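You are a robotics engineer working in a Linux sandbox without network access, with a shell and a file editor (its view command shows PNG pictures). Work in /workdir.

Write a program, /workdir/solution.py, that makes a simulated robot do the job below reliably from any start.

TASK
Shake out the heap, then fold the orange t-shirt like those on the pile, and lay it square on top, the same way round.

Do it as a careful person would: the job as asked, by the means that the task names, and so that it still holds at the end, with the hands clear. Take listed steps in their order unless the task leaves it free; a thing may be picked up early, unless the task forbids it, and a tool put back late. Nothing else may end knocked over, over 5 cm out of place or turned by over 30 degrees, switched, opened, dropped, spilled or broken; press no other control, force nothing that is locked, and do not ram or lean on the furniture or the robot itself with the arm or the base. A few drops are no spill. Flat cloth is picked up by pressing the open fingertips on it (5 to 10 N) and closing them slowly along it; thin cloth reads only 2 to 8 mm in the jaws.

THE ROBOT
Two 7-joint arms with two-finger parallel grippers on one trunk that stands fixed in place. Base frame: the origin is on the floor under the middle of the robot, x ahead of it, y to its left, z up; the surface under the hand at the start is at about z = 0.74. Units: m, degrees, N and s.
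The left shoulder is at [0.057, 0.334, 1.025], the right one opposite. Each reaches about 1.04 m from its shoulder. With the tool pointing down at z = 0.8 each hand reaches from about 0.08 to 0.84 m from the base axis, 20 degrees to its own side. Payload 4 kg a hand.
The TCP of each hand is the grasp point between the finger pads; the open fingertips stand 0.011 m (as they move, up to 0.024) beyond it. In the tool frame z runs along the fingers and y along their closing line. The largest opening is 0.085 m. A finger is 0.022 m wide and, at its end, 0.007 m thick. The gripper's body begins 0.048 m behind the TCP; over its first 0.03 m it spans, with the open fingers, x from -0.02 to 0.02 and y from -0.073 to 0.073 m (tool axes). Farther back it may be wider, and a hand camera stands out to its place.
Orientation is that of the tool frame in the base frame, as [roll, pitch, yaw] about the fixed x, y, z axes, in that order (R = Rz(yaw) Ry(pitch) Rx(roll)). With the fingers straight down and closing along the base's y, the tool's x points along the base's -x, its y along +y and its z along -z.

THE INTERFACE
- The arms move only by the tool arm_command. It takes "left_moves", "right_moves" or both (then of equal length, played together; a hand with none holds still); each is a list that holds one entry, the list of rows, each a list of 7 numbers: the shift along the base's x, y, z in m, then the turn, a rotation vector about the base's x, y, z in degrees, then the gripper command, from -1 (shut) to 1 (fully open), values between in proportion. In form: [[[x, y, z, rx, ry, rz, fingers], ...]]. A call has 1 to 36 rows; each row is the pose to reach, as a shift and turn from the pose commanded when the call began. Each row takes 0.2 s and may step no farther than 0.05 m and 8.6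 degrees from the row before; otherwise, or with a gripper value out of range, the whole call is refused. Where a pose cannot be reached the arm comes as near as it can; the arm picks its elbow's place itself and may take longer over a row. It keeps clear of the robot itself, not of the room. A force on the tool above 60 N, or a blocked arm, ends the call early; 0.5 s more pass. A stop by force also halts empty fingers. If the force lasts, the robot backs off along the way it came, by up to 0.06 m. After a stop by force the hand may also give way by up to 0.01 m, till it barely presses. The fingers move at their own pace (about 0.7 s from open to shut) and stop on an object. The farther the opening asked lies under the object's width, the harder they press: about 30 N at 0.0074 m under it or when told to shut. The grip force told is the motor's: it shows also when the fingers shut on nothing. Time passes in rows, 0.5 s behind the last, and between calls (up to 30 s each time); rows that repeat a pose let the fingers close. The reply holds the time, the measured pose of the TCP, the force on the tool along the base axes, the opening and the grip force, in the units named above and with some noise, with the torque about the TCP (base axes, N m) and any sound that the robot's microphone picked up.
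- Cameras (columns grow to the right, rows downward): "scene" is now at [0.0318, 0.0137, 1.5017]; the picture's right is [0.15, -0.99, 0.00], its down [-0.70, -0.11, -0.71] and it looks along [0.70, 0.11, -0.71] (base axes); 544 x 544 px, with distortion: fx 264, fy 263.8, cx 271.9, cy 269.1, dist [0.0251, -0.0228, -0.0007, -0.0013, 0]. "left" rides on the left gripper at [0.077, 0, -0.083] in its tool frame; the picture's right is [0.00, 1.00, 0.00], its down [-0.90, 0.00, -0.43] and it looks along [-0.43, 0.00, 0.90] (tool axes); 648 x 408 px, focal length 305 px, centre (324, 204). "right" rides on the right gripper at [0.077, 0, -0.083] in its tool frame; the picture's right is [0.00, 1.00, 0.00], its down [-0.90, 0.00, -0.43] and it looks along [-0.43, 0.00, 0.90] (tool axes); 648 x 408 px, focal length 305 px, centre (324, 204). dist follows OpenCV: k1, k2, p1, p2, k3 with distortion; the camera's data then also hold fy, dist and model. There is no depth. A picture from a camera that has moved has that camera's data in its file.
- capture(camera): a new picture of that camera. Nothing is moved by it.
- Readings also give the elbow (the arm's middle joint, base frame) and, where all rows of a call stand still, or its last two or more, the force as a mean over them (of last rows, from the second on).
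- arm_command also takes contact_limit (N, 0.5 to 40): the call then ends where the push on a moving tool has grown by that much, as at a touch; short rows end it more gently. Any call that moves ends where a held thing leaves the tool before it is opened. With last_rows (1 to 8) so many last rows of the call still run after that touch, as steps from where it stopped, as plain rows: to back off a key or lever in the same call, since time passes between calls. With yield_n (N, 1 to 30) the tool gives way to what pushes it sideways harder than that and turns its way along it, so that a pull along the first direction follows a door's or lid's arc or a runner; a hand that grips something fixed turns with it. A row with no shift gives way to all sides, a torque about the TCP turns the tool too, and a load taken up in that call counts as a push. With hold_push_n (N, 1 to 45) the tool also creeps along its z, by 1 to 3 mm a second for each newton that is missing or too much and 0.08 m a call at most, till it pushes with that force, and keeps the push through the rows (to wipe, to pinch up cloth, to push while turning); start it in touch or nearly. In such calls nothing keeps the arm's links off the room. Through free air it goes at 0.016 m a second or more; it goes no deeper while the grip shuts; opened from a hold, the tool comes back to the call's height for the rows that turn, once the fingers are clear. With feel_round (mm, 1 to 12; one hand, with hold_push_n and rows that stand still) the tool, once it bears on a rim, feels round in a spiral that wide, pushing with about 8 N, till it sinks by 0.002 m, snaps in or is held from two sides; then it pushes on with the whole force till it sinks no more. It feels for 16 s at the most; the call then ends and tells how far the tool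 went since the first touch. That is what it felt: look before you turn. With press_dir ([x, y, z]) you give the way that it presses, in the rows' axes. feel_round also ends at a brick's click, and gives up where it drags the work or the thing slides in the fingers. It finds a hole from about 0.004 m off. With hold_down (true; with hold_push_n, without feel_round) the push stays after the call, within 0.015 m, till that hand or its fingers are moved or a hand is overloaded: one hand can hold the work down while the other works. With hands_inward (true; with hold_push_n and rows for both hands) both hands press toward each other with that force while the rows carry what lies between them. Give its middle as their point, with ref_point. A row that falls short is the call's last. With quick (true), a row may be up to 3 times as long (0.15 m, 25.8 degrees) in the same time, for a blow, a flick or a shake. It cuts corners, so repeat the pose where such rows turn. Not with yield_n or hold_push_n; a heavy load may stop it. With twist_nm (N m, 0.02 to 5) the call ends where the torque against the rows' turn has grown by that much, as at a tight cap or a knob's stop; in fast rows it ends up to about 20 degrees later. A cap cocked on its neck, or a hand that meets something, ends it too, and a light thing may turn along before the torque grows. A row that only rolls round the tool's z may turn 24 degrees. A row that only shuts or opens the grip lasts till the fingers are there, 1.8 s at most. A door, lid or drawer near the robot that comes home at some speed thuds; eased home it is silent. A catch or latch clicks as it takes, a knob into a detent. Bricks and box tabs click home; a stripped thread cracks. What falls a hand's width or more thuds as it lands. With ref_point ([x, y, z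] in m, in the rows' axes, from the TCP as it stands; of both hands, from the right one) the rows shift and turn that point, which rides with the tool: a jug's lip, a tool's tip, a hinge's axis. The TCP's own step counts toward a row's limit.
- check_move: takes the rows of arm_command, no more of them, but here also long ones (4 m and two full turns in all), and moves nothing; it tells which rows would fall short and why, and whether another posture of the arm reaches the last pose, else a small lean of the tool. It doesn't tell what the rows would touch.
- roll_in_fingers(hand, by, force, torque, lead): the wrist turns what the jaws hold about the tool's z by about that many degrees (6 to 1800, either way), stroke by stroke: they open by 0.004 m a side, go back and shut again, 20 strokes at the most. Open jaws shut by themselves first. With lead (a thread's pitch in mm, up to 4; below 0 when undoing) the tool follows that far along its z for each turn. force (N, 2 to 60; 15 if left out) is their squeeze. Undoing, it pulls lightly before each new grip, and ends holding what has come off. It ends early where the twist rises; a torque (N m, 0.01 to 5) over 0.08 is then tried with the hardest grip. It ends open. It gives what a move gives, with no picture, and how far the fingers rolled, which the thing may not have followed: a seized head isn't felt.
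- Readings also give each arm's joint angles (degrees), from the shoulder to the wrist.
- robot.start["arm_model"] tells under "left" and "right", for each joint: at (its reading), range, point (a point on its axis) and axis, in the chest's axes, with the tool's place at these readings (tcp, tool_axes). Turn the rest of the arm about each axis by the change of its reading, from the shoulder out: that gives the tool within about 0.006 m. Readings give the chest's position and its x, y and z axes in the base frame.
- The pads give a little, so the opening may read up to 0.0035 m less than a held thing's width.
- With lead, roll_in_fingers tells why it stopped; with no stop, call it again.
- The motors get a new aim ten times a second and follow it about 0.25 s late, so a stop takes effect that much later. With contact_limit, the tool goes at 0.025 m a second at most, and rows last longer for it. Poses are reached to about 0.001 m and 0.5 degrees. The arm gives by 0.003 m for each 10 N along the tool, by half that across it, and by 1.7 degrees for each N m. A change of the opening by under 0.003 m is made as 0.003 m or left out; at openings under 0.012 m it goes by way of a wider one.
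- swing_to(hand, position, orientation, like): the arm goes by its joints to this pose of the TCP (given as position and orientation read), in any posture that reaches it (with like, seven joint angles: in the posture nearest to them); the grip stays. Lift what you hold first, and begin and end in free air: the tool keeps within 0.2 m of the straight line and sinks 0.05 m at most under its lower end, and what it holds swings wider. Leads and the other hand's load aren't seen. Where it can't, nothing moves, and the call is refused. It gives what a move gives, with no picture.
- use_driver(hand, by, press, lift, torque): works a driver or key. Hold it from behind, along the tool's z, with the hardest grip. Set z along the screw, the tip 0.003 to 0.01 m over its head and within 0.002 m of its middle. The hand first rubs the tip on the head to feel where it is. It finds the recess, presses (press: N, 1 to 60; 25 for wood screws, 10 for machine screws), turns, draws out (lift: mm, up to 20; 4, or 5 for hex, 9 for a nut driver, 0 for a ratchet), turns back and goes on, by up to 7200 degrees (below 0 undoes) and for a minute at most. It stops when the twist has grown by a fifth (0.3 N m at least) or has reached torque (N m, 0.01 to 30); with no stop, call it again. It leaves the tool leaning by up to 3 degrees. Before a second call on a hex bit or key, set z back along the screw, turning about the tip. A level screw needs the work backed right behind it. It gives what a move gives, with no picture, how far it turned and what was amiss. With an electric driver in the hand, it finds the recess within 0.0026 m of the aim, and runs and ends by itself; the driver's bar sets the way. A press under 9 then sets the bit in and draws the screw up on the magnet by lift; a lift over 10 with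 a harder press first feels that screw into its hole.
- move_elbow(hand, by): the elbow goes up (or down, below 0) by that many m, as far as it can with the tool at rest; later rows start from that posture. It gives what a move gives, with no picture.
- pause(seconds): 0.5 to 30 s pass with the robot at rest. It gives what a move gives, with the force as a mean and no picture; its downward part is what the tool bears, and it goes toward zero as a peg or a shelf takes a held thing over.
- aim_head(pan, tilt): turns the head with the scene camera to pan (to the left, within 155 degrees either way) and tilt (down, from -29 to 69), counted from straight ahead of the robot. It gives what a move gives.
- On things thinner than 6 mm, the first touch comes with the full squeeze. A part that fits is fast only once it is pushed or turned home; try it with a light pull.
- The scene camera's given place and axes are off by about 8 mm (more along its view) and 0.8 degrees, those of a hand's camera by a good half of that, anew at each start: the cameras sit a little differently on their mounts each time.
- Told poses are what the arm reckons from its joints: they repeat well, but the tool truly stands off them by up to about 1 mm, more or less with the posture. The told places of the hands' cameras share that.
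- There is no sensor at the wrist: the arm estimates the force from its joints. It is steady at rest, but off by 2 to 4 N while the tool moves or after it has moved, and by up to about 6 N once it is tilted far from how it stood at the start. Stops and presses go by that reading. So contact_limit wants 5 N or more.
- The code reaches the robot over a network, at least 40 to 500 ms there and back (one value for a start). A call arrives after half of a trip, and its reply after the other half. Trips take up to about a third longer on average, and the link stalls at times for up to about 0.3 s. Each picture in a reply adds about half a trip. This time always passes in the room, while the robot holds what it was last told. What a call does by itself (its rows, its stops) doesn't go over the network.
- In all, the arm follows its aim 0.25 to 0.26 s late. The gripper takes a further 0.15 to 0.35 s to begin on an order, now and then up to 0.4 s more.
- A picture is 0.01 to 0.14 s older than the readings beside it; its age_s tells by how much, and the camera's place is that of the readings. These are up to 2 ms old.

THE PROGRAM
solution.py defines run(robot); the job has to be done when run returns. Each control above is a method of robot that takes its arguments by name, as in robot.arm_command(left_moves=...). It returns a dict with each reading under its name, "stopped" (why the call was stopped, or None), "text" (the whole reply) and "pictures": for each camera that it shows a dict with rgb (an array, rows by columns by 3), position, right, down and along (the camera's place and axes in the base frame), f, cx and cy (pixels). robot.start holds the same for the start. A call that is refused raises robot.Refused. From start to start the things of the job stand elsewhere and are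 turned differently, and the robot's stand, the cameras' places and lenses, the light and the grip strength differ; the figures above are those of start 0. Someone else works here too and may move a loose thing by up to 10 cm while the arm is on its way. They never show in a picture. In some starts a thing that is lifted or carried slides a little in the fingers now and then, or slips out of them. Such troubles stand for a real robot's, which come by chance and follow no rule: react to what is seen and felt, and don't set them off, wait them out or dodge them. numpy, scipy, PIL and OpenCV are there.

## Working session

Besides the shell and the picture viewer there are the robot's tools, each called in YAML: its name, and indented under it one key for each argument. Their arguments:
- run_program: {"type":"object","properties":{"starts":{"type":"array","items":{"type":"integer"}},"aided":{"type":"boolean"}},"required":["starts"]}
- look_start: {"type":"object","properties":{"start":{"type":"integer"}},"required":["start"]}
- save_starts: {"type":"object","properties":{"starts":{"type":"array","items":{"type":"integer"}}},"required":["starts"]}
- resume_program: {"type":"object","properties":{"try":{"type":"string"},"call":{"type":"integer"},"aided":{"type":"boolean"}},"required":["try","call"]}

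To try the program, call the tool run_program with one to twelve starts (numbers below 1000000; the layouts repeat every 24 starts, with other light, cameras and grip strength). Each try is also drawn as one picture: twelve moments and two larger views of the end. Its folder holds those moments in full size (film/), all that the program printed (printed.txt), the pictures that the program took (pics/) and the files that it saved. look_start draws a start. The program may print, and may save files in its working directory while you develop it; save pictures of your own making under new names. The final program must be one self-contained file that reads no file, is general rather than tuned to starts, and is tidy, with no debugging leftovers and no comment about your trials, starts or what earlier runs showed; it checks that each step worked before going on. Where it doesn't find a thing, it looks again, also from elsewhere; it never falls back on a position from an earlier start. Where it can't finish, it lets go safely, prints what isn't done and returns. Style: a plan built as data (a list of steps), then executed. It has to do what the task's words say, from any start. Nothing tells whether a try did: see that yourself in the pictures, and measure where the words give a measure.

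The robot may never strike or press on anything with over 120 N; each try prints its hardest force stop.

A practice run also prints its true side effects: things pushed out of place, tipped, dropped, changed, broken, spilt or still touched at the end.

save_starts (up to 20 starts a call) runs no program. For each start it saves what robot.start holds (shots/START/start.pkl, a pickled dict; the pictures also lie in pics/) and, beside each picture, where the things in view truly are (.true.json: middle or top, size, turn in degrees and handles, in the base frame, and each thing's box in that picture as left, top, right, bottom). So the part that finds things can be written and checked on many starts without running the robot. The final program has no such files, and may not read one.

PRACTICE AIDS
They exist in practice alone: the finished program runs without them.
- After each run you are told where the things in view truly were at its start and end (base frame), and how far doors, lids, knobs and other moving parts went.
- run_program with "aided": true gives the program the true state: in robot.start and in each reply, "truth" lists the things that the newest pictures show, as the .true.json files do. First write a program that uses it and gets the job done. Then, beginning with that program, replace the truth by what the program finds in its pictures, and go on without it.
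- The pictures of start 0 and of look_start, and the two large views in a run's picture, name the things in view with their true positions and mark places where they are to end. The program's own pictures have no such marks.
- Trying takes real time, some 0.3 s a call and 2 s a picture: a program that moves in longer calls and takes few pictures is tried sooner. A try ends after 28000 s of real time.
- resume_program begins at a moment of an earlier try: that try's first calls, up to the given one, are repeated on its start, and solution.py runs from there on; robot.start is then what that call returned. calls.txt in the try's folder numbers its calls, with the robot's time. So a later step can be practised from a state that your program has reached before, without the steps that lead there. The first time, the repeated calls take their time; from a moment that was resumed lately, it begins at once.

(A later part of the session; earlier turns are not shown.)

```bash
cd /workdir; cat src/f_steps.py
```

```text
# -------------------------------------------------------------------- steps

def survey(job):
    """Find the pile and the table's edge, and learn how the cameras sit."""
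    for hand in HANDS:
        job.arms.unwind(hand)
    for pan, down in ((0, 52), (25, 52), (-25, 52), (0, 38), (0, 65)):
        job.robot.aim_head(pan=pan, tilt=down)
        pile = find_pile(job.picture("scene"))
        if pile is not None:
            break
    require(pile is not None, "the pile is not in view")
    job.robot.aim_head(pan=heading([0.6, pile.centre[1] - 0.35]), tilt=52)
    job.mounts = {}
    pictures = [job.picture("scene")]
    for hand in HANDS:
        side = SIDE[hand]
        target = above([max(pile.centre[0] + 0.05, 0.58), pile.centre[1] - 0.2 + 0.06 * side], 0.02)
        for yaw, lean, distance in ((60 * side, 25, 0.42), (0, 0, 0.36), (0, 30, 0.46), (-70 * side, 30, 0.42)):
            job.go({hand: view_pose(hand, target, distance, yaw, lean)}, hold=1)
            pictures.append(job.picture(hand))
        job.park([hand])
    job.mounts, matches = fit_mounts(pictures)
    picture = job.picture("scene")
    require(matches >= 100 and job.note_pile(picture), "the cameras' pictures do not agree")
    job.others = other_cloth(picture)
    job.front = find_front_edge(picture, job.pile)
    job.near = max(job.front + 0.055, 0.27)
    # Keep the lane close to the other cloth on the right: that leaves room to whatever stands behind the pile.
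    x, y = job.others.T
    bound = y[(y < job.middle) & (np.abs(x - job.front - 0.29) < 0.26)].max(initial=-np.inf)
    job.keep_right_of(max(bound + 0.24, job.middle - 0.04))
    log("pile", job.pile.centre, heading(job.pile.up), job.pile.width, job.pile.length, "front", job.front, matches)


def take_from_pile(job):
    """Lift a shirt that did not come to lie well on the pile off it again, by its collar."""
    job.park(["right"])
    job.cloth = job.pile.centre
    job.pinch({"left": pinch_pose("left", job.pile.at(0.07, 0), job.pile.left, 0.06, 0, PILE_HEIGHT + 0.007)})
    job.over_pile, job.lays = False, []
    job.go(job.raised(["left"], 0.52))


def pick_up(job):
    """Get the shirt into one hand: the heap by its outermost tip, a laid shirt by the tip that hung free."""
    if job.holding():
        return
    height = 0.006 if job.lays else 0.02
    pieces = job.pieces(height, job.overview())
    if job.over_pile and not (pieces and pieces[0].area > 0.02):
        take_from_pile(job)
        return
    shirt = pieces[0] if pieces else job.search(height)
    tips = shirt.outline[job.is_clear(shirt.outline)]
    require(len(tips), "the shirt lies where it cannot be taken")
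    if job.lays:
        layout, tip = Layout(shirt, job.up), tips[np.argmax(tips[:, 0])]
        hand = "left" if (tip - layout.centre) @ layout.up < 0 and tip[1] > job.middle - 0.22 else "right"
    else:
        offsets = tips - shirt.centre
        tip, hand = tips[np.argmax(np.linalg.norm(offsets, axis=1) + 0.3 * offsets[:, 1])], "left"
    job.park([OTHER[hand]])
    job.take_tip(hand, tip, unit(tip - shirt.centre))
    job.over_pile = False


def shake_out(job):
    """Shake the shirt in one hand, trail it over the table, take its far tip in the other and shake it in both."""
    hand = job.holding()[0]
    side, free = SIDE[hand], OTHER[hand]
    x = max(job.front + 0.26, 0.5)
    start, end = (job.middle - 0.075, job.middle + 0.365) if hand == "left" else (job.middle + 0.15, job.middle - 0.29)
    if job.arms.opening[free] < WIDE:
        job.go(job.shifted([free], [0, 0.03 * SIDE[free], 0.03], WIDE))
        job.park([free])
    job.go(job.raised([hand], 0.2), {hand: grip_pose(above([x, start], 0.6), 30 * side)})
    job.shake([hand])
    job.arms.wait(0.8)
    job.go({hand: grip_pose(above([x, start + 0.72 * (end - start)], 0.28), 50 * side)},
           {hand: grip_pose(above([x, end], 0.24), 50 * side)}, step=0.035)
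    tail = job.shirt(0.01)
    truth(job, "trail")
    offsets = tail.outline - [x, end]
    far = np.argmax(np.linalg.norm(offsets, axis=1) * (side * offsets[:, 1] < 0))
    require(-side * offsets[far, 1] > 0.19, "the shirt has not fallen open")
    job.take_tip(free, tail.outline[far], unit(offsets[far]))
    job.held_line()
    job.span, job.twists[hand] = min(job.span - 0.02, 0.44), 25 * side
    job.go(job.raised(HANDS, 0.12), job.line(job.lane(job.near + 0.26), 0.6, 0, BY_TIPS.splay))
    job.lay(BY_TIPS if job.lays else BY_TIPS._replace(collar=90), BY_TIPS.span)


def open_out(job):
    """Lift the shirt by the best edge that shows and lay it out again, until it lies flat on its back."""
    while True:
        layout = Layout(job.shirt(0.005, job.overview()), job.up)
        truth(job, "laid")
        log("layout", heading(layout.up), layout.shirt.area, layout.chest)
        job.crease = layout.crease()
        if job.can_take(job.crease):
            return
        require(job.elapsed() < LAST_TRY, "the shirt did not come to lie flat")
        budget(job)
        for hold, grips in layout.holds():
            if job.can_take(grips) and job.lays[-5:] != [hold] * 5:
                log("tips", hold.collar, grips, np.linalg.norm(grips[0][0] - grips[1][0]))
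                job.lift_and_lay(hold, grips)
                break
        else:
            note(job.arms, "== #0 retrail")
            pick_up(job)
            shake_out(job)


def fold_first_side(job):
    """Lift the shirt along one fold line and lay it on its front, with that side folded over the back."""
    job.lift_and_lay(BY_CREASE, job.crease, 0.035, 0.0)


def fold_second_side(job):
    """Take the far side by its hem corner and its sleeve, and turn it over the back."""
    shirt = job.shirt(0.006)
    truth(job, "fold1")
    origin, inward, misfit = shirt.side_line(shirt.centre, TOWARD_ROBOT, np.linspace(-0.17, 0.17, 35))
    out, left = -inward, across(-inward)
    corner, sleeve = shirt.outermost(out + 1.2 * left), shirt.outermost(out + 0.1 * left)
    edges = [shirt.edge(corner - 0.018 * left, out), shirt.edge(sleeve + 0.02 * left, out)]
    reach = [(edge - origin) @ out for edge in edges]
    neck = shirt.neck(origin + FOLDED_WIDTH / 2 * out, -left)
    collar = (np.mean(neck, axis=0) - origin) @ out if neck else FOLDED_WIDTH / 2
    log("second", origin, heading(out), misfit, edges, reach, "collar", neck and collar, shirt.shows_print())
    seam = Layout(shirt, job.up).seam()
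    log("   far seam", seam)
    require(misfit < 0.006 and abs(reach[0] - 0.279) < 0.022 and reach[1] > 0.31 and abs(collar - 0.102) < 0.022
            and seam and seam[2] < 0.01 and not shirt.shows_print(), "the first side is not folded as it should be")
    job.take_line([(edge - 0.008 * out, out) for edge in edges], 0.04)
    held = [job.arms.tips(hand)[:2] for hand in HANDS]
    flaps = [(tips - origin) @ out - width - 0.008 for tips, width in zip(held, (HEM_WIDTH, FOLDED_WIDTH))]
    job.turn_over([tips - 2 * flap * out for tips, flap in zip(held, flaps)], flaps, out, 0.012)
    job.set_down(-out)


def fold_in_half(job):
    """Draw the folded strip toward the pile by its hem, and turn the hem over onto the shoulders."""
    shirt = job.shirt(0.008)
    truth(job, "fold2")
    strip = fit_box(shirt, job.up)
    up = job.up = strip.up
    log("strip", strip.centre, heading(up), strip.width, strip.length, np.abs(strip.outside(shirt.outline)).mean(), strip.outside(shirt.outline).max())
    require(abs(strip.width - HEM_WIDTH) < 0.025 and strip.length > 0.42,
            "the sides are not folded as they should be", Tangle)
    sides = shirt.sides(strip.at(0.04 - strip.length / 2, 0), strip.left)
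    inside = max(np.linalg.norm(sides[0] - sides[1]) / 2 - 0.016, 0.08)
    hem = [shirt.edge(sides.mean(axis=0) - inside * SIDE[h] * strip.left, -up) for h in HANDS]
    lengths = [(shirt.edge(place, up) - place) @ up for place in hem]
    job.take_line([(place + 0.006 * up, up) for place in hem], 0.036, 0.001, 15)
    pull = max(min(job.pile_edge + 0.07, 0.16) - max(job.arms.tips(h)[1] for h in HANDS), 0)
    job.go(job.shifted(HANDS, [*(-0.3 * pull * up), 0.1]), job.shifted(HANDS, [*(-pull * up), 0.18]), step=0.025)
    shirt = job.shirt(0.008)
    truth(job, "pulled")
    shoulders = [shirt.edge(place, up) @ up for place in hem]
    fold = np.mean(shoulders) - FOLDED_LENGTH + 0.018
    flaps = [length - 0.024 - (shoulder - fold) for length, shoulder in zip(lengths, shoulders)]
    chest = shirt.sides(hem[0] + (fold + 0.17 - hem[0] @ up) * up, strip.left).mean(axis=0)
    aside = np.clip((chest - np.mean(hem, axis=0)) @ strip.left, -0.015, 0.015) * strip.left
    log("half", lengths, shoulders, fold, flaps, "hem", np.linalg.norm(sides[0] - sides[1]), aside)
    ends = [place + aside + (fold + flap - place @ up) * up for place, flap in zip(hem, flaps)]
    job.turn_over(ends, flaps, -up, 0.018, 15)
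    job.set_down(up, 0.024)


def stack(job):
    """Lift the folded shirt by its fold and lay it on the pile, front up."""
    shirt = job.shirt(0.012, job.overview(0.0))
    truth(job, "fold3")
    packet = fit_box(shirt, job.up)
    log("packet", packet.centre, heading(packet.up), packet.width, packet.length, packet.outside(shirt.outline).max(), "pile", job.pile.centre, heading(job.pile.up), job.pile.width, job.pile.length)
    require(abs(packet.width - FOLDED_WIDTH) < 0.03 and abs(packet.length - FOLDED_LENGTH) < 0.035,
            "the folded shirt is not the size of those on the pile", Tangle)
    fold = [shirt.edge(packet.at(0, -0.08 * SIDE[h]), -packet.up) for h in HANDS]
    job.take_line([(place + 0.013 * packet.up, packet.up) for place in fold], 0.046, 0.002, 15)
    hang = packet.length - 0.03
    job.carry(np.array([job.pile.centre[0], job.pile_edge - 0.1]), PILE_HEIGHT + hang + 0.06, heading(job.pile.up), 15)

    def at(along, height):
        middle = job.pile.at(0.04 - FOLDED_LENGTH / 2 + along, 0)
        return job.line(middle, PILE_HEIGHT + height, heading(job.pile.up), 15)

    job.over_pile = True
    for _ in range(3):
        job.go(at(hang + 0.015, hang + 0.045), hold=3)
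        if not job.note_pile(job.picture("scene"), 0.015):
            break
        log("pile moved", job.pile.centre)
    job.go(at(hang + 0.01, hang + 0.025), at(0.5 * hang, 0.62 * hang), at(0.1 * hang, 0.05), at(0, 0.02), step=0.025)
    job.set_down(-job.pile.up, 0.025)


def inspect(job):
    """See that the shirt lies square on the pile, front up and with nothing sticking out."""
    pile, picture = job.pile, job.look("left", job.pile.at(0.04, 0), 0.42)
    truth(job, "close4")
    job.park(["left"])
    sheet = top_view(picture, PILE_HEIGHT + 0.012)
    tops = [patch for patch in patches(sheet, least=0.02, sever=0.006) if pile.outside(patch.centre) < 0]
    require(tops and tops[0].shows_print(), "the shirt does not lie front up on the pile", Tangle)
    outline, box = tops[0].outline, fit_box(tops[0], pile.up)
    chest = np.median(tops[0].print_points(), axis=0)
    log("inspect", box.width, box.length, box.outside(outline).max(), pile.outside(outline).max(), (chest - box.centre) @ box.up, (chest - box.centre) @ box.left)
    require(abs(box.width - FOLDED_WIDTH) < 0.024 and abs(box.length - FOLDED_LENGTH) < 0.024
            and box.outside(outline).max() < 0.017 and pile.outside(outline).max() < 0.03
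            and np.linalg.norm(chest - box.at(-0.02, 0)) < 0.026, "the shirt does not lie neatly on the pile", Tangle)


# Each step with the one to go back to after a setback; after a tangle, or the same setback twice, that is pick_up.
PLAN = [
    (survey, survey),
    (pick_up, pick_up),
    (shake_out, pick_up),
    (open_out, open_out),
    (fold_first_side, open_out),
    (fold_second_side, open_out),
    (fold_in_half, fold_in_half),
    (stack, stack),
    (inspect, inspect),
]


def title(step):
    return step.__name__.replace("_", " ")


def run(robot):
    job = Job(Spy(robot))
    steps = [step for step, _ in PLAN]
    index, trouble = 0, None
    index, job = resumed(robot, steps, job)
    for _ in range(MOST_SETBACKS):
        try:
            if trouble and not (isinstance(trouble, Tangle) and len(job.holding()) == 1):
                job.release()
            while index < len(steps):
                note(job.arms, f"== #{job.robot.n} " + steps[index].__name__); budget(job, index)
                steps[index](job)
                save_job(job)
                index += 1
            note(job.arms, f"end #{job.robot.n}")
            print("Done: the shirt lies folded on the pile.")
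            return
        except (Setback, ValueError, robot.Refused) as error:
            note(job.arms, f"SETBACK #{job.robot.n} {error}")
            print(f"Setback at '{title(steps[index])}': {error}.")
            afresh, trouble = isinstance(error, Tangle) or str(error) == str(trouble), error
            if job.elapsed() > (LAST_FRESH_START if steps[index] is inspect else LAST_TRY):
                break
            index = min(index, steps.index(pick_up if afresh else PLAN[index][1]))
    with suppress(Setback, robot.Refused):
        job.release()
    print(f"Not done: {', '.join(title(step) for step in steps[index:])} ({trouble}).")
```

```bash
cd /workdir; cat src/c_find.py
```

```text
# ------------------------------------------------------------------ finding

def orangeness(sheet):
    red, green, blue = cv2.split(cv2.GaussianBlur(sheet.rgb.astype(np.float32), (0, 0), 0.7))
    return (2 * red - green - blue) / (red + green + blue + 10)


class Patch:
    """One connected piece of orange cloth on a sheet."""

    def __init__(self, sheet, contour):
        self.sheet = sheet
        self.mask = cv2.drawContours(np.zeros(sheet.seen.shape, np.uint8), [contour], 0, 1, -1) > 0
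        self.outline = sheet.place(contour[:, 0])[:, :2]
        self.points = sheet.places[self.mask][:, :2]
        self.centre = self.points.mean(axis=0)
        self.area = len(self.points) * sheet.cell ** 2

    def print_points(self):
        """Where the dark print shows on the cloth."""
        tone, green = orangeness(self.sheet), self.sheet.rgb[..., 1]
        bare = ~self.mask | ~self.sheet.seen | ((tone < 0.2) & (green > np.median(green[self.mask])))
        inner = cv2.distanceTransform(np.uint8(~bare), cv2.DIST_L2, 3) * self.sheet.cell > 0.012
        return self.sheet.places[inner & (tone < 0.7 * np.median(tone[self.mask]))][:, :2]

    def shows_print(self):
        return len(self.print_points()) * self.sheet.cell ** 2 > 0.0002

    def edge(self, through, outward):
        """Where the line through a place leaves the cloth."""
        offsets = self.outline - through
        on_line = np.abs(offsets @ across(outward)) < 0.004
        require(on_line.any(), "the cloth does not lie as it should")
        reach = offsets[on_line] @ outward
        return through + outward * reach[reach > reach.max() - 0.006].mean()

    def sides(self, through, way):
        """Where the line through a place leaves the cloth on either hand."""
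        return np.array([self.edge(through, way), self.edge(through, -way)])

    def corners(self):
        """The outline's sharp convex corners, counter-clockwise, as places in `outline`."""
        back, ahead = (np.roll(self.outline, k, axis=0) - self.outline for k in (16, -16))
        cross = back[:, 1] * ahead[:, 0] - back[:, 0] * ahead[:, 1]
        turn = np.degrees(np.arctan2(cross, -np.sum(back * ahead, axis=1)))
        peaks = (turn > 52) & (turn == maximum_filter1d(turn, 31, mode="wrap"))
        return np.flatnonzero(peaks)

    def outermost(self, way):
        return self.outline[np.argmax(self.outline @ way)]

    def walk(self, start, distance, way):
        """The place on the outline that far from a start, to the side of `way`."""
        ring = self.outline[np.abs(np.linalg.norm(self.outline - start, axis=1) - distance) < 0.0016]
        require(len(ring), "the cloth does not lie as it should")
        return ring[np.argmax(ring @ way)]

    def profile(self, origin, outward, offsets):
        """How far out the outline reaches at each of the offsets to the left of a line (nan: nowhere)."""
        reach, left = ((self.outline - origin) @ np.array([outward, across(outward)]).T).T
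        return np.array([reach[on].max() if on.any() else np.nan for on in np.abs(left - offsets[:, None]) < 0.002])

    def side_line(self, origin, outward, offsets):
        """The straight line that a stretch of the outline follows: a point, its outward normal and the misfit."""
        reach = self.profile(origin, outward, offsets)
        require(not np.isnan(reach).any(), "the cloth does not lie as it should")
        slope, level = theilslopes(reach, offsets, method="joint")[:2]
        misfit = np.abs(reach - level - slope * offsets).mean()
        return origin + level * outward, unit(outward - slope * across(outward)), misfit

    def neck(self, origin, up):
        """The left and right end of the collar's scoop in the outline beyond a place, if it shows."""
        offsets = np.arange(-0.11, 0.111, 0.002)
        reach = self.profile(origin, up, offsets)
        scoops = [(np.nan_to_num(np.mean(np.linspace(reach[a], reach[b], b - a + 1) - reach[a:b + 1]), nan=-1), a, b)
                  for a in range(len(offsets)) for b in range(a + 44, min(a + 68, len(offsets)))]
        depth, a, b = max(scoops)
        return [origin + reach[i] * up + offsets[i] * across(up) for i in (b, a)] if depth > 0.004 else None

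    def tip(self, near, outward, within):
        """The outline's outermost point near a place, and the way that the cloth points there."""
        close = self.outline[np.linalg.norm(self.outline - near, axis=1) < within]
        require(len(close), "the cloth's tip is not where it was seen")
        reach = close @ outward
        tip = close[reach > reach.max() - 0.002].mean(axis=0)
        behind = self.points[np.linalg.norm(self.points - tip, axis=1) < 0.035]
        return tip, unit(tip - behind.mean(axis=0)) if len(behind) else outward


def patches(sheet, without=None, least=0.004, sever=0.004):
    """The orange pieces on a sheet, largest first; bridges thinner than `sever` are cut."""
    mask = (orangeness(sheet) > 0.3) & sheet.seen
    if without is not None:
        mask &= without.outside(sheet.places[..., :2]) > 0.012
    disc = cv2.getStructuringElement(cv2.MORPH_ELLIPSE, (int(sever / sheet.cell) | 1,) * 2)
    contours, _ = cv2.findContours(cv2.morphologyEx(np.uint8(mask), cv2.MORPH_OPEN, disc),
                                   cv2.RETR_EXTERNAL, cv2.CHAIN_APPROX_NONE)
    contours = [c for c in contours if cv2.contourArea(c) * sheet.cell ** 2 > least]
    return [Patch(sheet, c) for c in sorted(contours, key=cv2.contourArea, reverse=True)]


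def other_cloth(picture):
    """The places where something lies that has neither the table's colour nor the shirt's."""
    sheet = top_view(picture, 0.01, 0.004)
    colour = cv2.GaussianBlur(sheet.rgb.astype(np.float32), (0, 0), 1.0)
    colour /= colour.sum(axis=2, keepdims=True) + 10
    orange = cv2.dilate(np.uint8(orangeness(sheet) > 0.3), np.ones((5, 5))) > 0
    table = np.median(colour[sheet.seen & ~orange], axis=0)
    odd = (np.linalg.norm(colour - table, axis=2) > 0.12) & sheet.seen & ~orange
    return sheet.places[cv2.morphologyEx(np.uint8(odd), cv2.MORPH_OPEN, np.ones((3, 3))) > 0][:, :2]


class Layout:
    """How a shirt lies, by the best fit of its pattern: `up` runs from the hem to the collar, `left` across."""

    def __init__(self, shirt, expected):
        cell, middle = 0.005, 120
        drawn = np.int32(np.round(PATTERN / cell + middle))[:, ::-1]
        inside = cv2.fillPoly(np.zeros((2 * middle + 1,) * 2, np.uint8), [drawn], 1)
        beyond, within = (np.minimum(cv2.distanceTransform(m, cv2.DIST_L2, 5) * cell, most)
                          for m, most in ((1 - inside, 0.06), (inside, 0.03)))
        outline, shifts = shirt.outline[::5], np.mgrid[-0.14:0.141:0.01, -0.14:0.141:0.01].reshape(2, -1).T
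        trailed = outline[:, 0] > outline[:, 0].min() + 0.05
        self.shirt, self.chest = shirt, np.median(shirt.print_points(), axis=0) if shirt.shows_print() else None
        fits = []
        for angle in range(0, 360, 6):
            basis = np.array([direction(angle), direction(angle + 90)])
            cells = np.int32(np.round(((outline - shirt.centre) @ basis.T + shifts[:, None]) / cell)) + middle
            rows, columns = np.clip(cells, 0, 2 * middle).transpose(2, 0, 1)
            misfit = np.mean(beyond[rows, columns] + trailed * within[rows, columns], axis=1)
            if self.chest is not None:
                off = np.linalg.norm((self.chest - shirt.centre) @ basis.T + shifts - PRINT, axis=1)
                misfit += 0.15 * np.minimum(off, 0.15)
            fits.append((misfit.min() - 0.0015 * (basis[0] @ expected > 0.7), basis, shifts[np.argmin(misfit)]))
        _, (self.up, self.left), shift = min(fits, key=lambda fit: fit[0])
        self.centre = shirt.centre - shift[0] * self.up - shift[1] * self.left

    def grip(self, corner):
        """Where and which way to close the fingers, to take a corner from both flanks."""
        tip, way = self.shirt.tip(corner, unit(corner - self.centre), 0.003)
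        return tip - 0.014 * way, across(way)

    def left_first(self, grips):
        """Two grips in the order in which the hands can take them."""
        middle = 20 if grips[0][0][1] + grips[1][0][1] > 2 * self.shirt.centre[1] else -20
        return grips if abs(line_turn(grips[0][0], grips[1][0]) - middle) < 90 else grips[::-1]

    def sleeve(self, side):
        return self.shirt.outermost(self.up + 1.7 * side * self.left)

    def seam(self):
        """The left hem corner, the way its seam runs and the seam's mean bend; nothing if that side is not open."""
        if self.shirt.area < 0.06:
            return None
        corner = self.shirt.outermost(self.left - self.up)
        seam = np.array([self.shirt.walk(corner, d, self.up + self.left) for d in np.linspace(0.03, 0.18, 11)])
        up, to_sleeve = unit(seam[-1] - seam[0]), self.sleeve(1) - corner
        bend = np.abs((seam - corner) @ across(up)).mean()
        fits = (bend < 0.032 and up @ self.up > 0.8
                and 0.315 < np.linalg.norm(to_sleeve) < 0.45 and to_sleeve @ across(up) > -0.015)
        return (corner, up, bend) if fits else None

    def hem(self):
        """Grips at both hem corners, if the whole hem shows."""
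        outline, corners = self.shirt.outline, self.shirt.corners()
        found = []
        for a, b in zip(corners, np.roll(corners, -1)):
            chord = outline[b] - outline[a]
            inward = across(unit(chord))
            bulge = np.abs((np.roll(outline, -a, axis=0)[:(b - a) % len(outline) + 1] - outline[a]) @ inward)
            if 0.24 < np.linalg.norm(chord) < 0.39 and bulge.mean() < 0.012 and inward @ self.up > 0.6:
                found.append((inward @ self.up, a, b))
        return self.left_first([self.grip(outline[i]) for i in max(found)[1:]]) if found else None

    def top(self, apart):
        """Grips at both sleeves or shoulders, if they lie that far apart."""
        tips = [self.sleeve(side) for side in (1, -1)]
        return self.left_first([self.grip(tip) for tip in tips]) if np.linalg.norm(tips[0] - tips[1]) > apart else None

    def side(self):
        """Grips at the hem corner and the shoulder of the left side, if that side lies open."""
        seam, turn = self.seam(), heading(self.up)
        if seam is None or not -125 < turn < 30:
            return None
        corner, up, _ = seam
        sleeve, left = self.sleeve(1), across(up)
        if turn > -30:
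            return [self.grip(corner), (self.grip(sleeve)[0], across(unit(sleeve - corner)))]
        shoulder = self.shirt.walk(sleeve, np.clip((sleeve - corner) @ left + 0.01, 0.02, 0.115), up - left)
        up = unit(shoulder - corner)
        return [self.grip(corner), (shoulder - 0.016 * up, across(up))]

    def crease(self):
        """Grips at both ends of the far fold line, if the shirt lies flat on its back with the collar to the right."""
        seam = self.chest is not None and abs(heading(self.up) + 90) < 30 and self.seam()
        neck = seam and self.shirt.neck(self.chest, self.up)
        if not neck:
            return None
        corner, up, bend = seam
        left, collar = across(up), np.mean(neck, axis=0)
        log("   seam", bend, (collar - corner) @ up, (corner - collar) @ left, (corner - self.chest) @ left, (collar - self.chest) @ up)
        straight = bend < 0.0125 and abs(heading(up) + 90) < 14
        full_length = 0.445 < (collar - corner) @ up < 0.51 and (collar - self.chest) @ up > 0.115
        full_width = abs((corner - collar) @ left - 0.18) < 0.03 and abs((corner - self.chest) @ left - 0.175) < 0.03
        if not (straight and full_length and full_width):
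            return None
        hem, top = self.shirt.walk(corner, 0.068, -up - left), self.shirt.walk(collar, 0.114, left)
        up = unit(top - hem)
        return [(hem + 0.016 * up, across(up)), (top - 0.016 * up, across(up))]

    def holds(self):
        """The ways to take the shirt up by something that hung free, each with its grips; the best first."""
        held, side, spread = self.shirt.outline[:, 0].min() + 0.2, self.side(), self.shirt.area > 0.125
        ways = [(BY_SIDE, spread and side), (BY_TOP, self.top(0.36 if spread else 0.42)), (BY_SIDE, side),
                (BY_HEM, self.hem()), (BY_TOP, spread and self.top(0.32))]
        return [(hold, grips) for hold, grips in ways if grips and max(place[0] for place, _ in grips) > held]


class Box:
    """A rectangle on the table; `up` runs along its length."""

    def __init__(self, centre, up, width, length):
        self.centre, self.up, self.left = np.asarray(centre, float), up, across(up)
        self.width, self.length = width, length

    def at(self, up, left):
        return self.centre + up * self.up + left * self.left

    def corners(self):
        return np.array([self.at(a * self.length / 2, b * self.width / 2) for a in (1, -1) for b in (1, -1)])

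    def outside(self, points):
        """How far the points lie outside (below 0: inside)."""
        offset = points - self.centre
        return np.maximum(np.abs(offset @ self.up) - self.length / 2, np.abs(offset @ self.left) - self.width / 2)


def fit_box(patch, up):
    """The rectangle that the outline follows, with its length about along `up`."""
    angle = nearest_turn(cv2.minAreaRect(np.float32(patch.outline))[2], heading(up), 90.0)
    sides = [np.ptp(np.percentile(patch.points @ direction(angle + a), [1, 99])) for a in (90, 0)]

    def box(v):
        return Box(v[:2], direction(np.degrees(v[2])), v[3], v[4])

    return box(least_squares(lambda v: box(v).outside(patch.outline), [*patch.centre, np.radians(angle), *sides],
                             loss="cauchy", f_scale=0.005).x)


def find_pile(picture, near=None):
    """The folded shirts: a full rectangle with the print on top. Its `up` points to the collar."""
    sheet = top_view(picture, PILE_HEIGHT - 0.008)
    for sever in (0.01, 0.08, 0.13):
        found = []
        for patch in patches(sheet, least=0.03, sever=sever):
            close = near is None or np.linalg.norm(patch.centre - near) < 0.15
            if close and patch.area < 0.07 and patch.shows_print():
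                marks = patch.print_points()
                middle = np.median(marks, axis=0)
                marks = marks[np.linalg.norm(marks - middle, axis=1) < 0.1]
                box = fit_box(patch, unit(patch.centre - marks.mean(axis=0)))
                found.append((np.mean(np.abs(box.outside(patch.outline))), box))
        if found and min(f[0] for f in found) < 0.007:
            return min(found, key=lambda f: f[0])[1]
    return None


def find_front_edge(picture, pile):
    """The x of the table's front edge: the last long straight change of colour before the pile."""
    first = 0.19
    sheet = Sheet(picture, [first, pile.centre[1] - 0.6, TABLE], [1, 0, 0], [0, 1, 0],
                  (pile.corners()[:, 0].min() - first, 0.7))
    light = np.log(cv2.blur(sheet.rgb.astype(np.float32), (9, 1)) + 10)
    change = np.percentile(np.abs(light[4:] - light[:-4]).sum(axis=2), 60, axis=1)
    last = np.flatnonzero(change > 0.5 * change.max())[-1]
    return first + sheet.cell * (2 + max(last - 6, 0) + np.argmax(change[max(last - 6, 0):last + 1]))
```

```bash
cd /workdir; cat /tmp/rv.py; cat /tmp/rp.py; ls runs | tail -14; for d in runs/021_*; do echo $d; tail -n 1 $d/calls.txt; done; cat src/final.py
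```

```text
"""rv.py pkl runs slice res: laid pictures with the decision that the current src takes"""
import sys; sys.path.insert(0,'/workdir')
import ld
from ld import *
exec(open('/workdir/src/e_job.py').read(),ld.__dict__)
out=[]; ld.log=lambda *a:out.append(' '.join(f'{x:.3f}' if isinstance(x,float) else str(x) for x in a))
R=pickle.load(open(sys.argv[1],'rb')); r=float(sys.argv[4]); ims=[]; NM={BY_HEM:'HEM',BY_TOP:'TOP',BY_SIDE:'SIDE',BY_CREASE:'CREASE'}
for run in sys.argv[2].split(','):
    name=[k for k in R if k.endswith('start'+run)][0]; J,M=R[name]; up=direction(90); lays=[]
    job=ld.Job.__new__(ld.Job); job.others=J['others']; job.front=J['front']; b=J['pile']; job.pile=Box(b['centre'],b['up'],b['width'],b['length'])
    L_=[(i,m) for i,m in enumerate(M) if m['kind']=='laid'][1:]; got=[]
    for i,m in L_:
        p=dict(remounted(load(m['file']),J['mounts']['scene']),camera='scene')
        try: s=shirt_in(J,p,0.005)
        except IndexError: continue
        L=Layout(s,up); out.clear()
        try: opts=[(BY_CREASE,L.crease())]+L.holds()
        except Setback: opts=[]
        g,h=next(((g,h) for h,g in opts if job.can_take(g) and (h==BY_CREASE or lays[-5:]!=[h]*5)),(None,None))
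        retrail=i+1<len(M) and M[i+1]['kind']=='again'
        n=NM[h] if h else 'T'
        line=f"{run}#{m['call']} {m['t']:.0f}s a{s.area:.3f} up{heading(L.up):.0f} {'P' if L.chest is not None else '-'} {n} {'(retrail)' if retrail else ''} {[NM[h_] for h_,g_ in opts if g_]} "+' '.join(out)
        lays.append(None if retrail else h); up=direction(h.collar) if h and not retrail else direction(-90)
        got.append((line,draw(f"{run}#{m['call']} {n}",J,p,None,[g[0][0]] if g else [],r,[[p for p,_ in g]]+[[p-0.02*c,p+0.02*c] for p,c in g] if g else [])))
    for line,im in got[eval('slice('+sys.argv[3]+')')]: print(line); ims.append(im)
save('/workdir/view/a.png',tile(ims,int(2000/(0.66/r))))
"""rp.py runglob out.pkl: rebuild job state + laid pictures of unlogged runs"""
import sys,re,glob,pickle,os; sys.path.insert(0,'/workdir')
from tl import load
exec(open('/workdir/solution.py').read())
D={}
for d in sorted(glob.glob('/workdir/runs/'+sys.argv[1])):
    calls=[l.split() for l in open(d+'/calls.txt')]; caps=[i for i,c in enumerate(calls) if c[3]=='capture']
    fs=sorted((f for f in glob.glob(d+'/pics/*.png') if not os.path.basename(f).startswith('000')),key=lambda f:int(os.path.basename(f).split('_')[0]))
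    assert len(fs)==len(caps),(d,len(fs),len(caps))
    P=[dict(load(f),camera=f[:-4].split('_')[-1]) for f in fs]
    for p in P:
        for k in('position','right','down','along'): p[k]=np.array(p[k])
    k=next(i for i,p in enumerate(P) if p['camera']=='left')-1
    mounts,n=fit_mounts(P[k:k+9]); P=[remounted(p,mounts[p['camera']]) for p in P]
    p=P[k+9]; pile=find_pile(p); others=other_cloth(p); front=find_front_edge(p,pile); edge=pile.corners()[:,1].min(); middle=edge-0.325
    x,y=others.T; bound=y[(y<middle)&(np.abs(x-front-0.29)<0.26)].max(initial=-np.inf); middle=min(middle,max(bound+0.24,middle-0.04))
    J=dict(mounts=mounts,front=front,near=max(front+0.055,0.27),middle=middle,others=others,pile=pile.__dict__,pile_edge=edge)
    M=[]
    for i in range(k+10,len(P)):
        c=caps[i]; kind='hand' if P[i]['camera']!='scene' else 'trail' if calls[c-2][3]=='pause' and calls[c+2][3]=='capture' else 'again' if calls[c-1][3]=='capture' else 'laid'
        M.append(dict(call=c+1,t=float(calls[c][1]),kind=kind,file=fs[i]))
    D[d.split('/')[-1]]=(J,M); print(d,n,round(front,3),round(middle,3),round(middle-edge,3),len(M))
pickle.dump(D,open(sys.argv[2],'wb'))
020_start45
020_start46
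021_start48
021_start49
021_start51
021_start52
021_start53
021_start55
021_start58
021_start60
021_start63
021_start64
021_start67
021_start71
runs/021_start48
135 333.4 s arm_command
runs/021_start49
179 456.3 s arm_command
runs/021_start51
477 1219.6 s arm_command
runs/021_start52
123 309.2 s arm_command
runs/021_start53
136 336.7 s arm_command
runs/021_start55
455 1170.7 s arm_command
runs/021_start58
122 291.3 s arm_command
runs/021_start60
159 379.8 s arm_command
runs/021_start63
451 1211.7 s arm_command
runs/021_start64
145 404.0 s arm_command
runs/021_start67
204 530.5 s arm_command
runs/021_start71
247 701.3 s arm_command
import re,ast,sys
src=''.join(open(f'/workdir/src/{f}.py').read() for f in 'a_motion b_vision c_find e_job f_steps'.split())
out=[l for l in src.split('\n') if not re.match(r'\s*(log|note|snap|truth|budget|save_job)\(|\s*index, job = resumed',l)]
s='\n'.join(out).replace('Job(Spy(robot))','Job(robot)')
s=re.sub(r'([^\n])\n\n(# -----)',r'\1\n\n\n\2',s)
open('/workdir/solution.py','w').write(s)
t=ast.parse(s); ns={}; exec(s,ns)
import builtins
used={n.id for n in ast.walk(t) if isinstance(n,ast.Name) and isinstance(n.ctx,ast.Load)}|{n.attr for n in ast.walk(t) if isinstance(n,ast.Attribute) and isinstance(n.ctx,ast.Load)}
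for n in ast.walk(t):
    if isinstance(n,(ast.FunctionDef,ast.ClassDef)) and n.name not in used and n.name not in('run','__init__'): print('unused def',n.name)
    if isinstance(n,ast.Attribute) and isinstance(n.ctx,ast.Store) and n.attr not in used: print('unused attr',n.attr)
    if isinstance(n,(ast.Import,ast.ImportFrom)):
        for a in n.names:
            if (a.asname or a.name) not in used: print('unused import',a.name)
for k in ns:
    if k.isupper() and k not in used: print('unused const',k)
for f in ast.walk(t):
    if isinstance(f,ast.FunctionDef):
        st={n.id for n in ast.walk(f) if isinstance(n,ast.Name) and isinstance(n.ctx,ast.Store)}|{a.arg for n in ast.walk(f) if isinstance(n,ast.arguments) for a in n.args+n.kwonlyargs+[x for x in(n.vararg,n.kwarg) if x]}
        st|={n.name for n in ast.walk(f) if isinstance(n,(ast.FunctionDef,ast.ExceptHandler)) and n is not f and n.name}
        ld={n.id for n in ast.walk(f) if isinstance(n,ast.Name) and isinstance(n.ctx,ast.Load)}
        for k in st-ld-{'_','self'}: print('unused local',f.name,k)
        if f in t.body or any(f in getattr(c,'body',[]) for c in t.body if isinstance(c,ast.ClassDef)):
            for k in ld-st-set(ns)-set(dir(builtins)): print('UNDEFINED',f.name,k)
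        for k in st&set(ns): print('shadows',f.name,k)
for i,l in enumerate(s.split('\n'),1):
    if len(l)>120: print(i,len(l),l.strip()[:150])
print(len(s.split('\n')),'lines')
```

```bash
cd /workdir; python /tmp/rv.py /tmp/R21.pkl 63,60,67 None 0.0027
```

```text
63#74 172s a0.074 up54 - T (retrail) [] 
63#98 227s a0.097 up-114 P HEM  ['HEM'] 
63#109 258s a0.142 up6 P SIDE  ['SIDE', 'SIDE', 'TOP'] 
63#120 289s a0.155 up-78 - SIDE  ['SIDE', 'TOP', 'SIDE', 'HEM', 'TOP'] 
63#132 323s a0.153 up-84 P SIDE  ['SIDE', 'TOP', 'SIDE', 'HEM', 'TOP']    seam 0.005 0.475 0.123 0.121 0.136
63#143 353s a0.148 up-90 - SIDE  ['SIDE', 'TOP', 'SIDE', 'HEM', 'TOP'] 
63#154 384s a0.154 up-84 P SIDE  ['SIDE', 'TOP', 'SIDE', 'HEM', 'TOP']    seam 0.006 0.476 0.140 0.129 0.136
63#166 417s a0.148 up-90 - TOP  ['SIDE', 'TOP', 'SIDE', 'HEM', 'TOP'] 
63#177 450s a0.127 up-168 - HEM  ['HEM'] 
63#188 479s a0.149 up6 - SIDE  ['SIDE', 'TOP', 'SIDE', 'TOP'] 
63#200 516s a0.142 up-66 P TOP  ['TOP', 'TOP'] 
63#211 548s a0.134 up168 - HEM  ['HEM'] 
63#222 579s a0.145 up0 P SIDE  ['SIDE', 'TOP', 'SIDE', 'TOP'] 
63#233 612s a0.155 up-84 - SIDE  ['SIDE', 'TOP', 'SIDE', 'HEM', 'TOP'] 
63#244 642s a0.158 up-84 P SIDE  ['SIDE', 'TOP', 'SIDE', 'HEM', 'TOP']    seam 0.009 0.462 0.135 0.142 0.130
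63#256 675s a0.154 up-90 - SIDE  ['SIDE', 'TOP', 'SIDE', 'HEM', 'TOP'] 
63#267 705s a0.153 up-84 P TOP  ['TOP', 'TOP'] 
63#278 737s a0.126 up-174 - HEM  ['HEM'] 
63#289 768s a0.142 up0 P SIDE  ['SIDE', 'TOP', 'SIDE', 'TOP'] 
63#300 799s a0.147 up-72 - TOP  ['TOP', 'TOP'] 
63#311 834s a0.126 up180 - T (retrail) [] 
63#335 890s a0.095 up-42 - TOP  ['TOP', 'SIDE'] 
63#346 920s a0.121 up180 - HEM  ['HEM'] 
63#357 950s a0.148 up0 - SIDE  ['SIDE', 'TOP', 'SIDE', 'TOP'] 
63#369 984s a0.164 up-60 P SIDE  ['SIDE', 'TOP', 'SIDE', 'HEM', 'TOP'] 
63#381 1016s a0.153 up-84 - SIDE  ['SIDE', 'TOP', 'SIDE', 'TOP'] 
63#392 1046s a0.153 up-84 P SIDE  ['SIDE', 'TOP', 'SIDE', 'HEM', 'TOP']    seam 0.006 0.475 0.151 0.143 0.135
63#403 1076s a0.158 up-90 - SIDE  ['SIDE', 'TOP', 'SIDE', 'HEM', 'TOP'] 
63#414 1107s a0.155 up-84 P TOP  ['SIDE', 'TOP', 'SIDE', 'HEM', 'TOP']    seam 0.008 0.470 0.120 0.121 0.128
63#425 1140s a0.131 up-174 - HEM  ['HEM'] 
63#437 1173s a0.144 up12 P SIDE  ['SIDE', 'TOP', 'SIDE', 'TOP'] 
63#448 1208s a0.146 up-90 - SIDE  ['SIDE', 'TOP', 'SIDE', 'HEM', 'TOP'] 
60#74 166s a0.125 up174 - HEM  ['HEM'] 
60#85 193s a0.149 up-6 - SIDE  ['SIDE', 'TOP', 'SIDE', 'TOP'] 
60#96 225s a0.165 up-66 P SIDE  ['SIDE', 'TOP', 'SIDE', 'TOP']    seam 0.009 0.471 0.179 0.170 0.156
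60#107 255s a0.163 up-84 - SIDE  ['SIDE', 'TOP', 'SIDE', 'HEM', 'TOP'] 
60#118 282s a0.161 up-90 P CREASE  ['CREASE', 'SIDE', 'TOP', 'SIDE', 'HEM', 'TOP']    seam 0.002 0.474 0.170 0.149 0.141
60#130 311s a0.132 up-96 - SIDE  ['SIDE', 'SIDE', 'HEM', 'TOP'] 
60#137 329s a0.092 up-96 - SIDE  ['SIDE'] 
60#141 337s a0.083 up-90 - SIDE  ['SIDE'] 
60#146 350s a0.051 up-102 - T  [] 
67#75 178s a0.092 up-30 - TOP  ['TOP'] 
67#85 210s a0.126 up174 - HEM  ['HEM'] 
67#97 243s a0.159 up0 - SIDE  ['SIDE', 'TOP', 'SIDE', 'TOP'] 
67#108 278s a0.158 up-72 P T (retrail) ['TOP', 'HEM', 'TOP'] 
67#132 335s a0.102 up-48 - TOP  ['TOP', 'SIDE'] 
67#142 365s a0.123 up180 - HEM  ['HEM'] 
67#154 398s a0.156 up0 - SIDE  ['SIDE', 'TOP', 'SIDE', 'TOP'] 
67#165 430s a0.173 up-78 P CREASE  ['CREASE', 'SIDE', 'TOP', 'SIDE', 'HEM', 'TOP']    seam 0.001 0.467 0.188 0.180 0.153
67#176 460s a0.140 up-90 - SIDE  ['SIDE', 'TOP', 'SIDE', 'HEM', 'TOP'] 
67#183 478s a0.096 up-84 - T  [] 
67#187 487s a0.064 up180 - T  [] 
67#192 500s a0.049 up-96 - T  [] 
67#197 514s a0.003 up-132 - T  [] 
```

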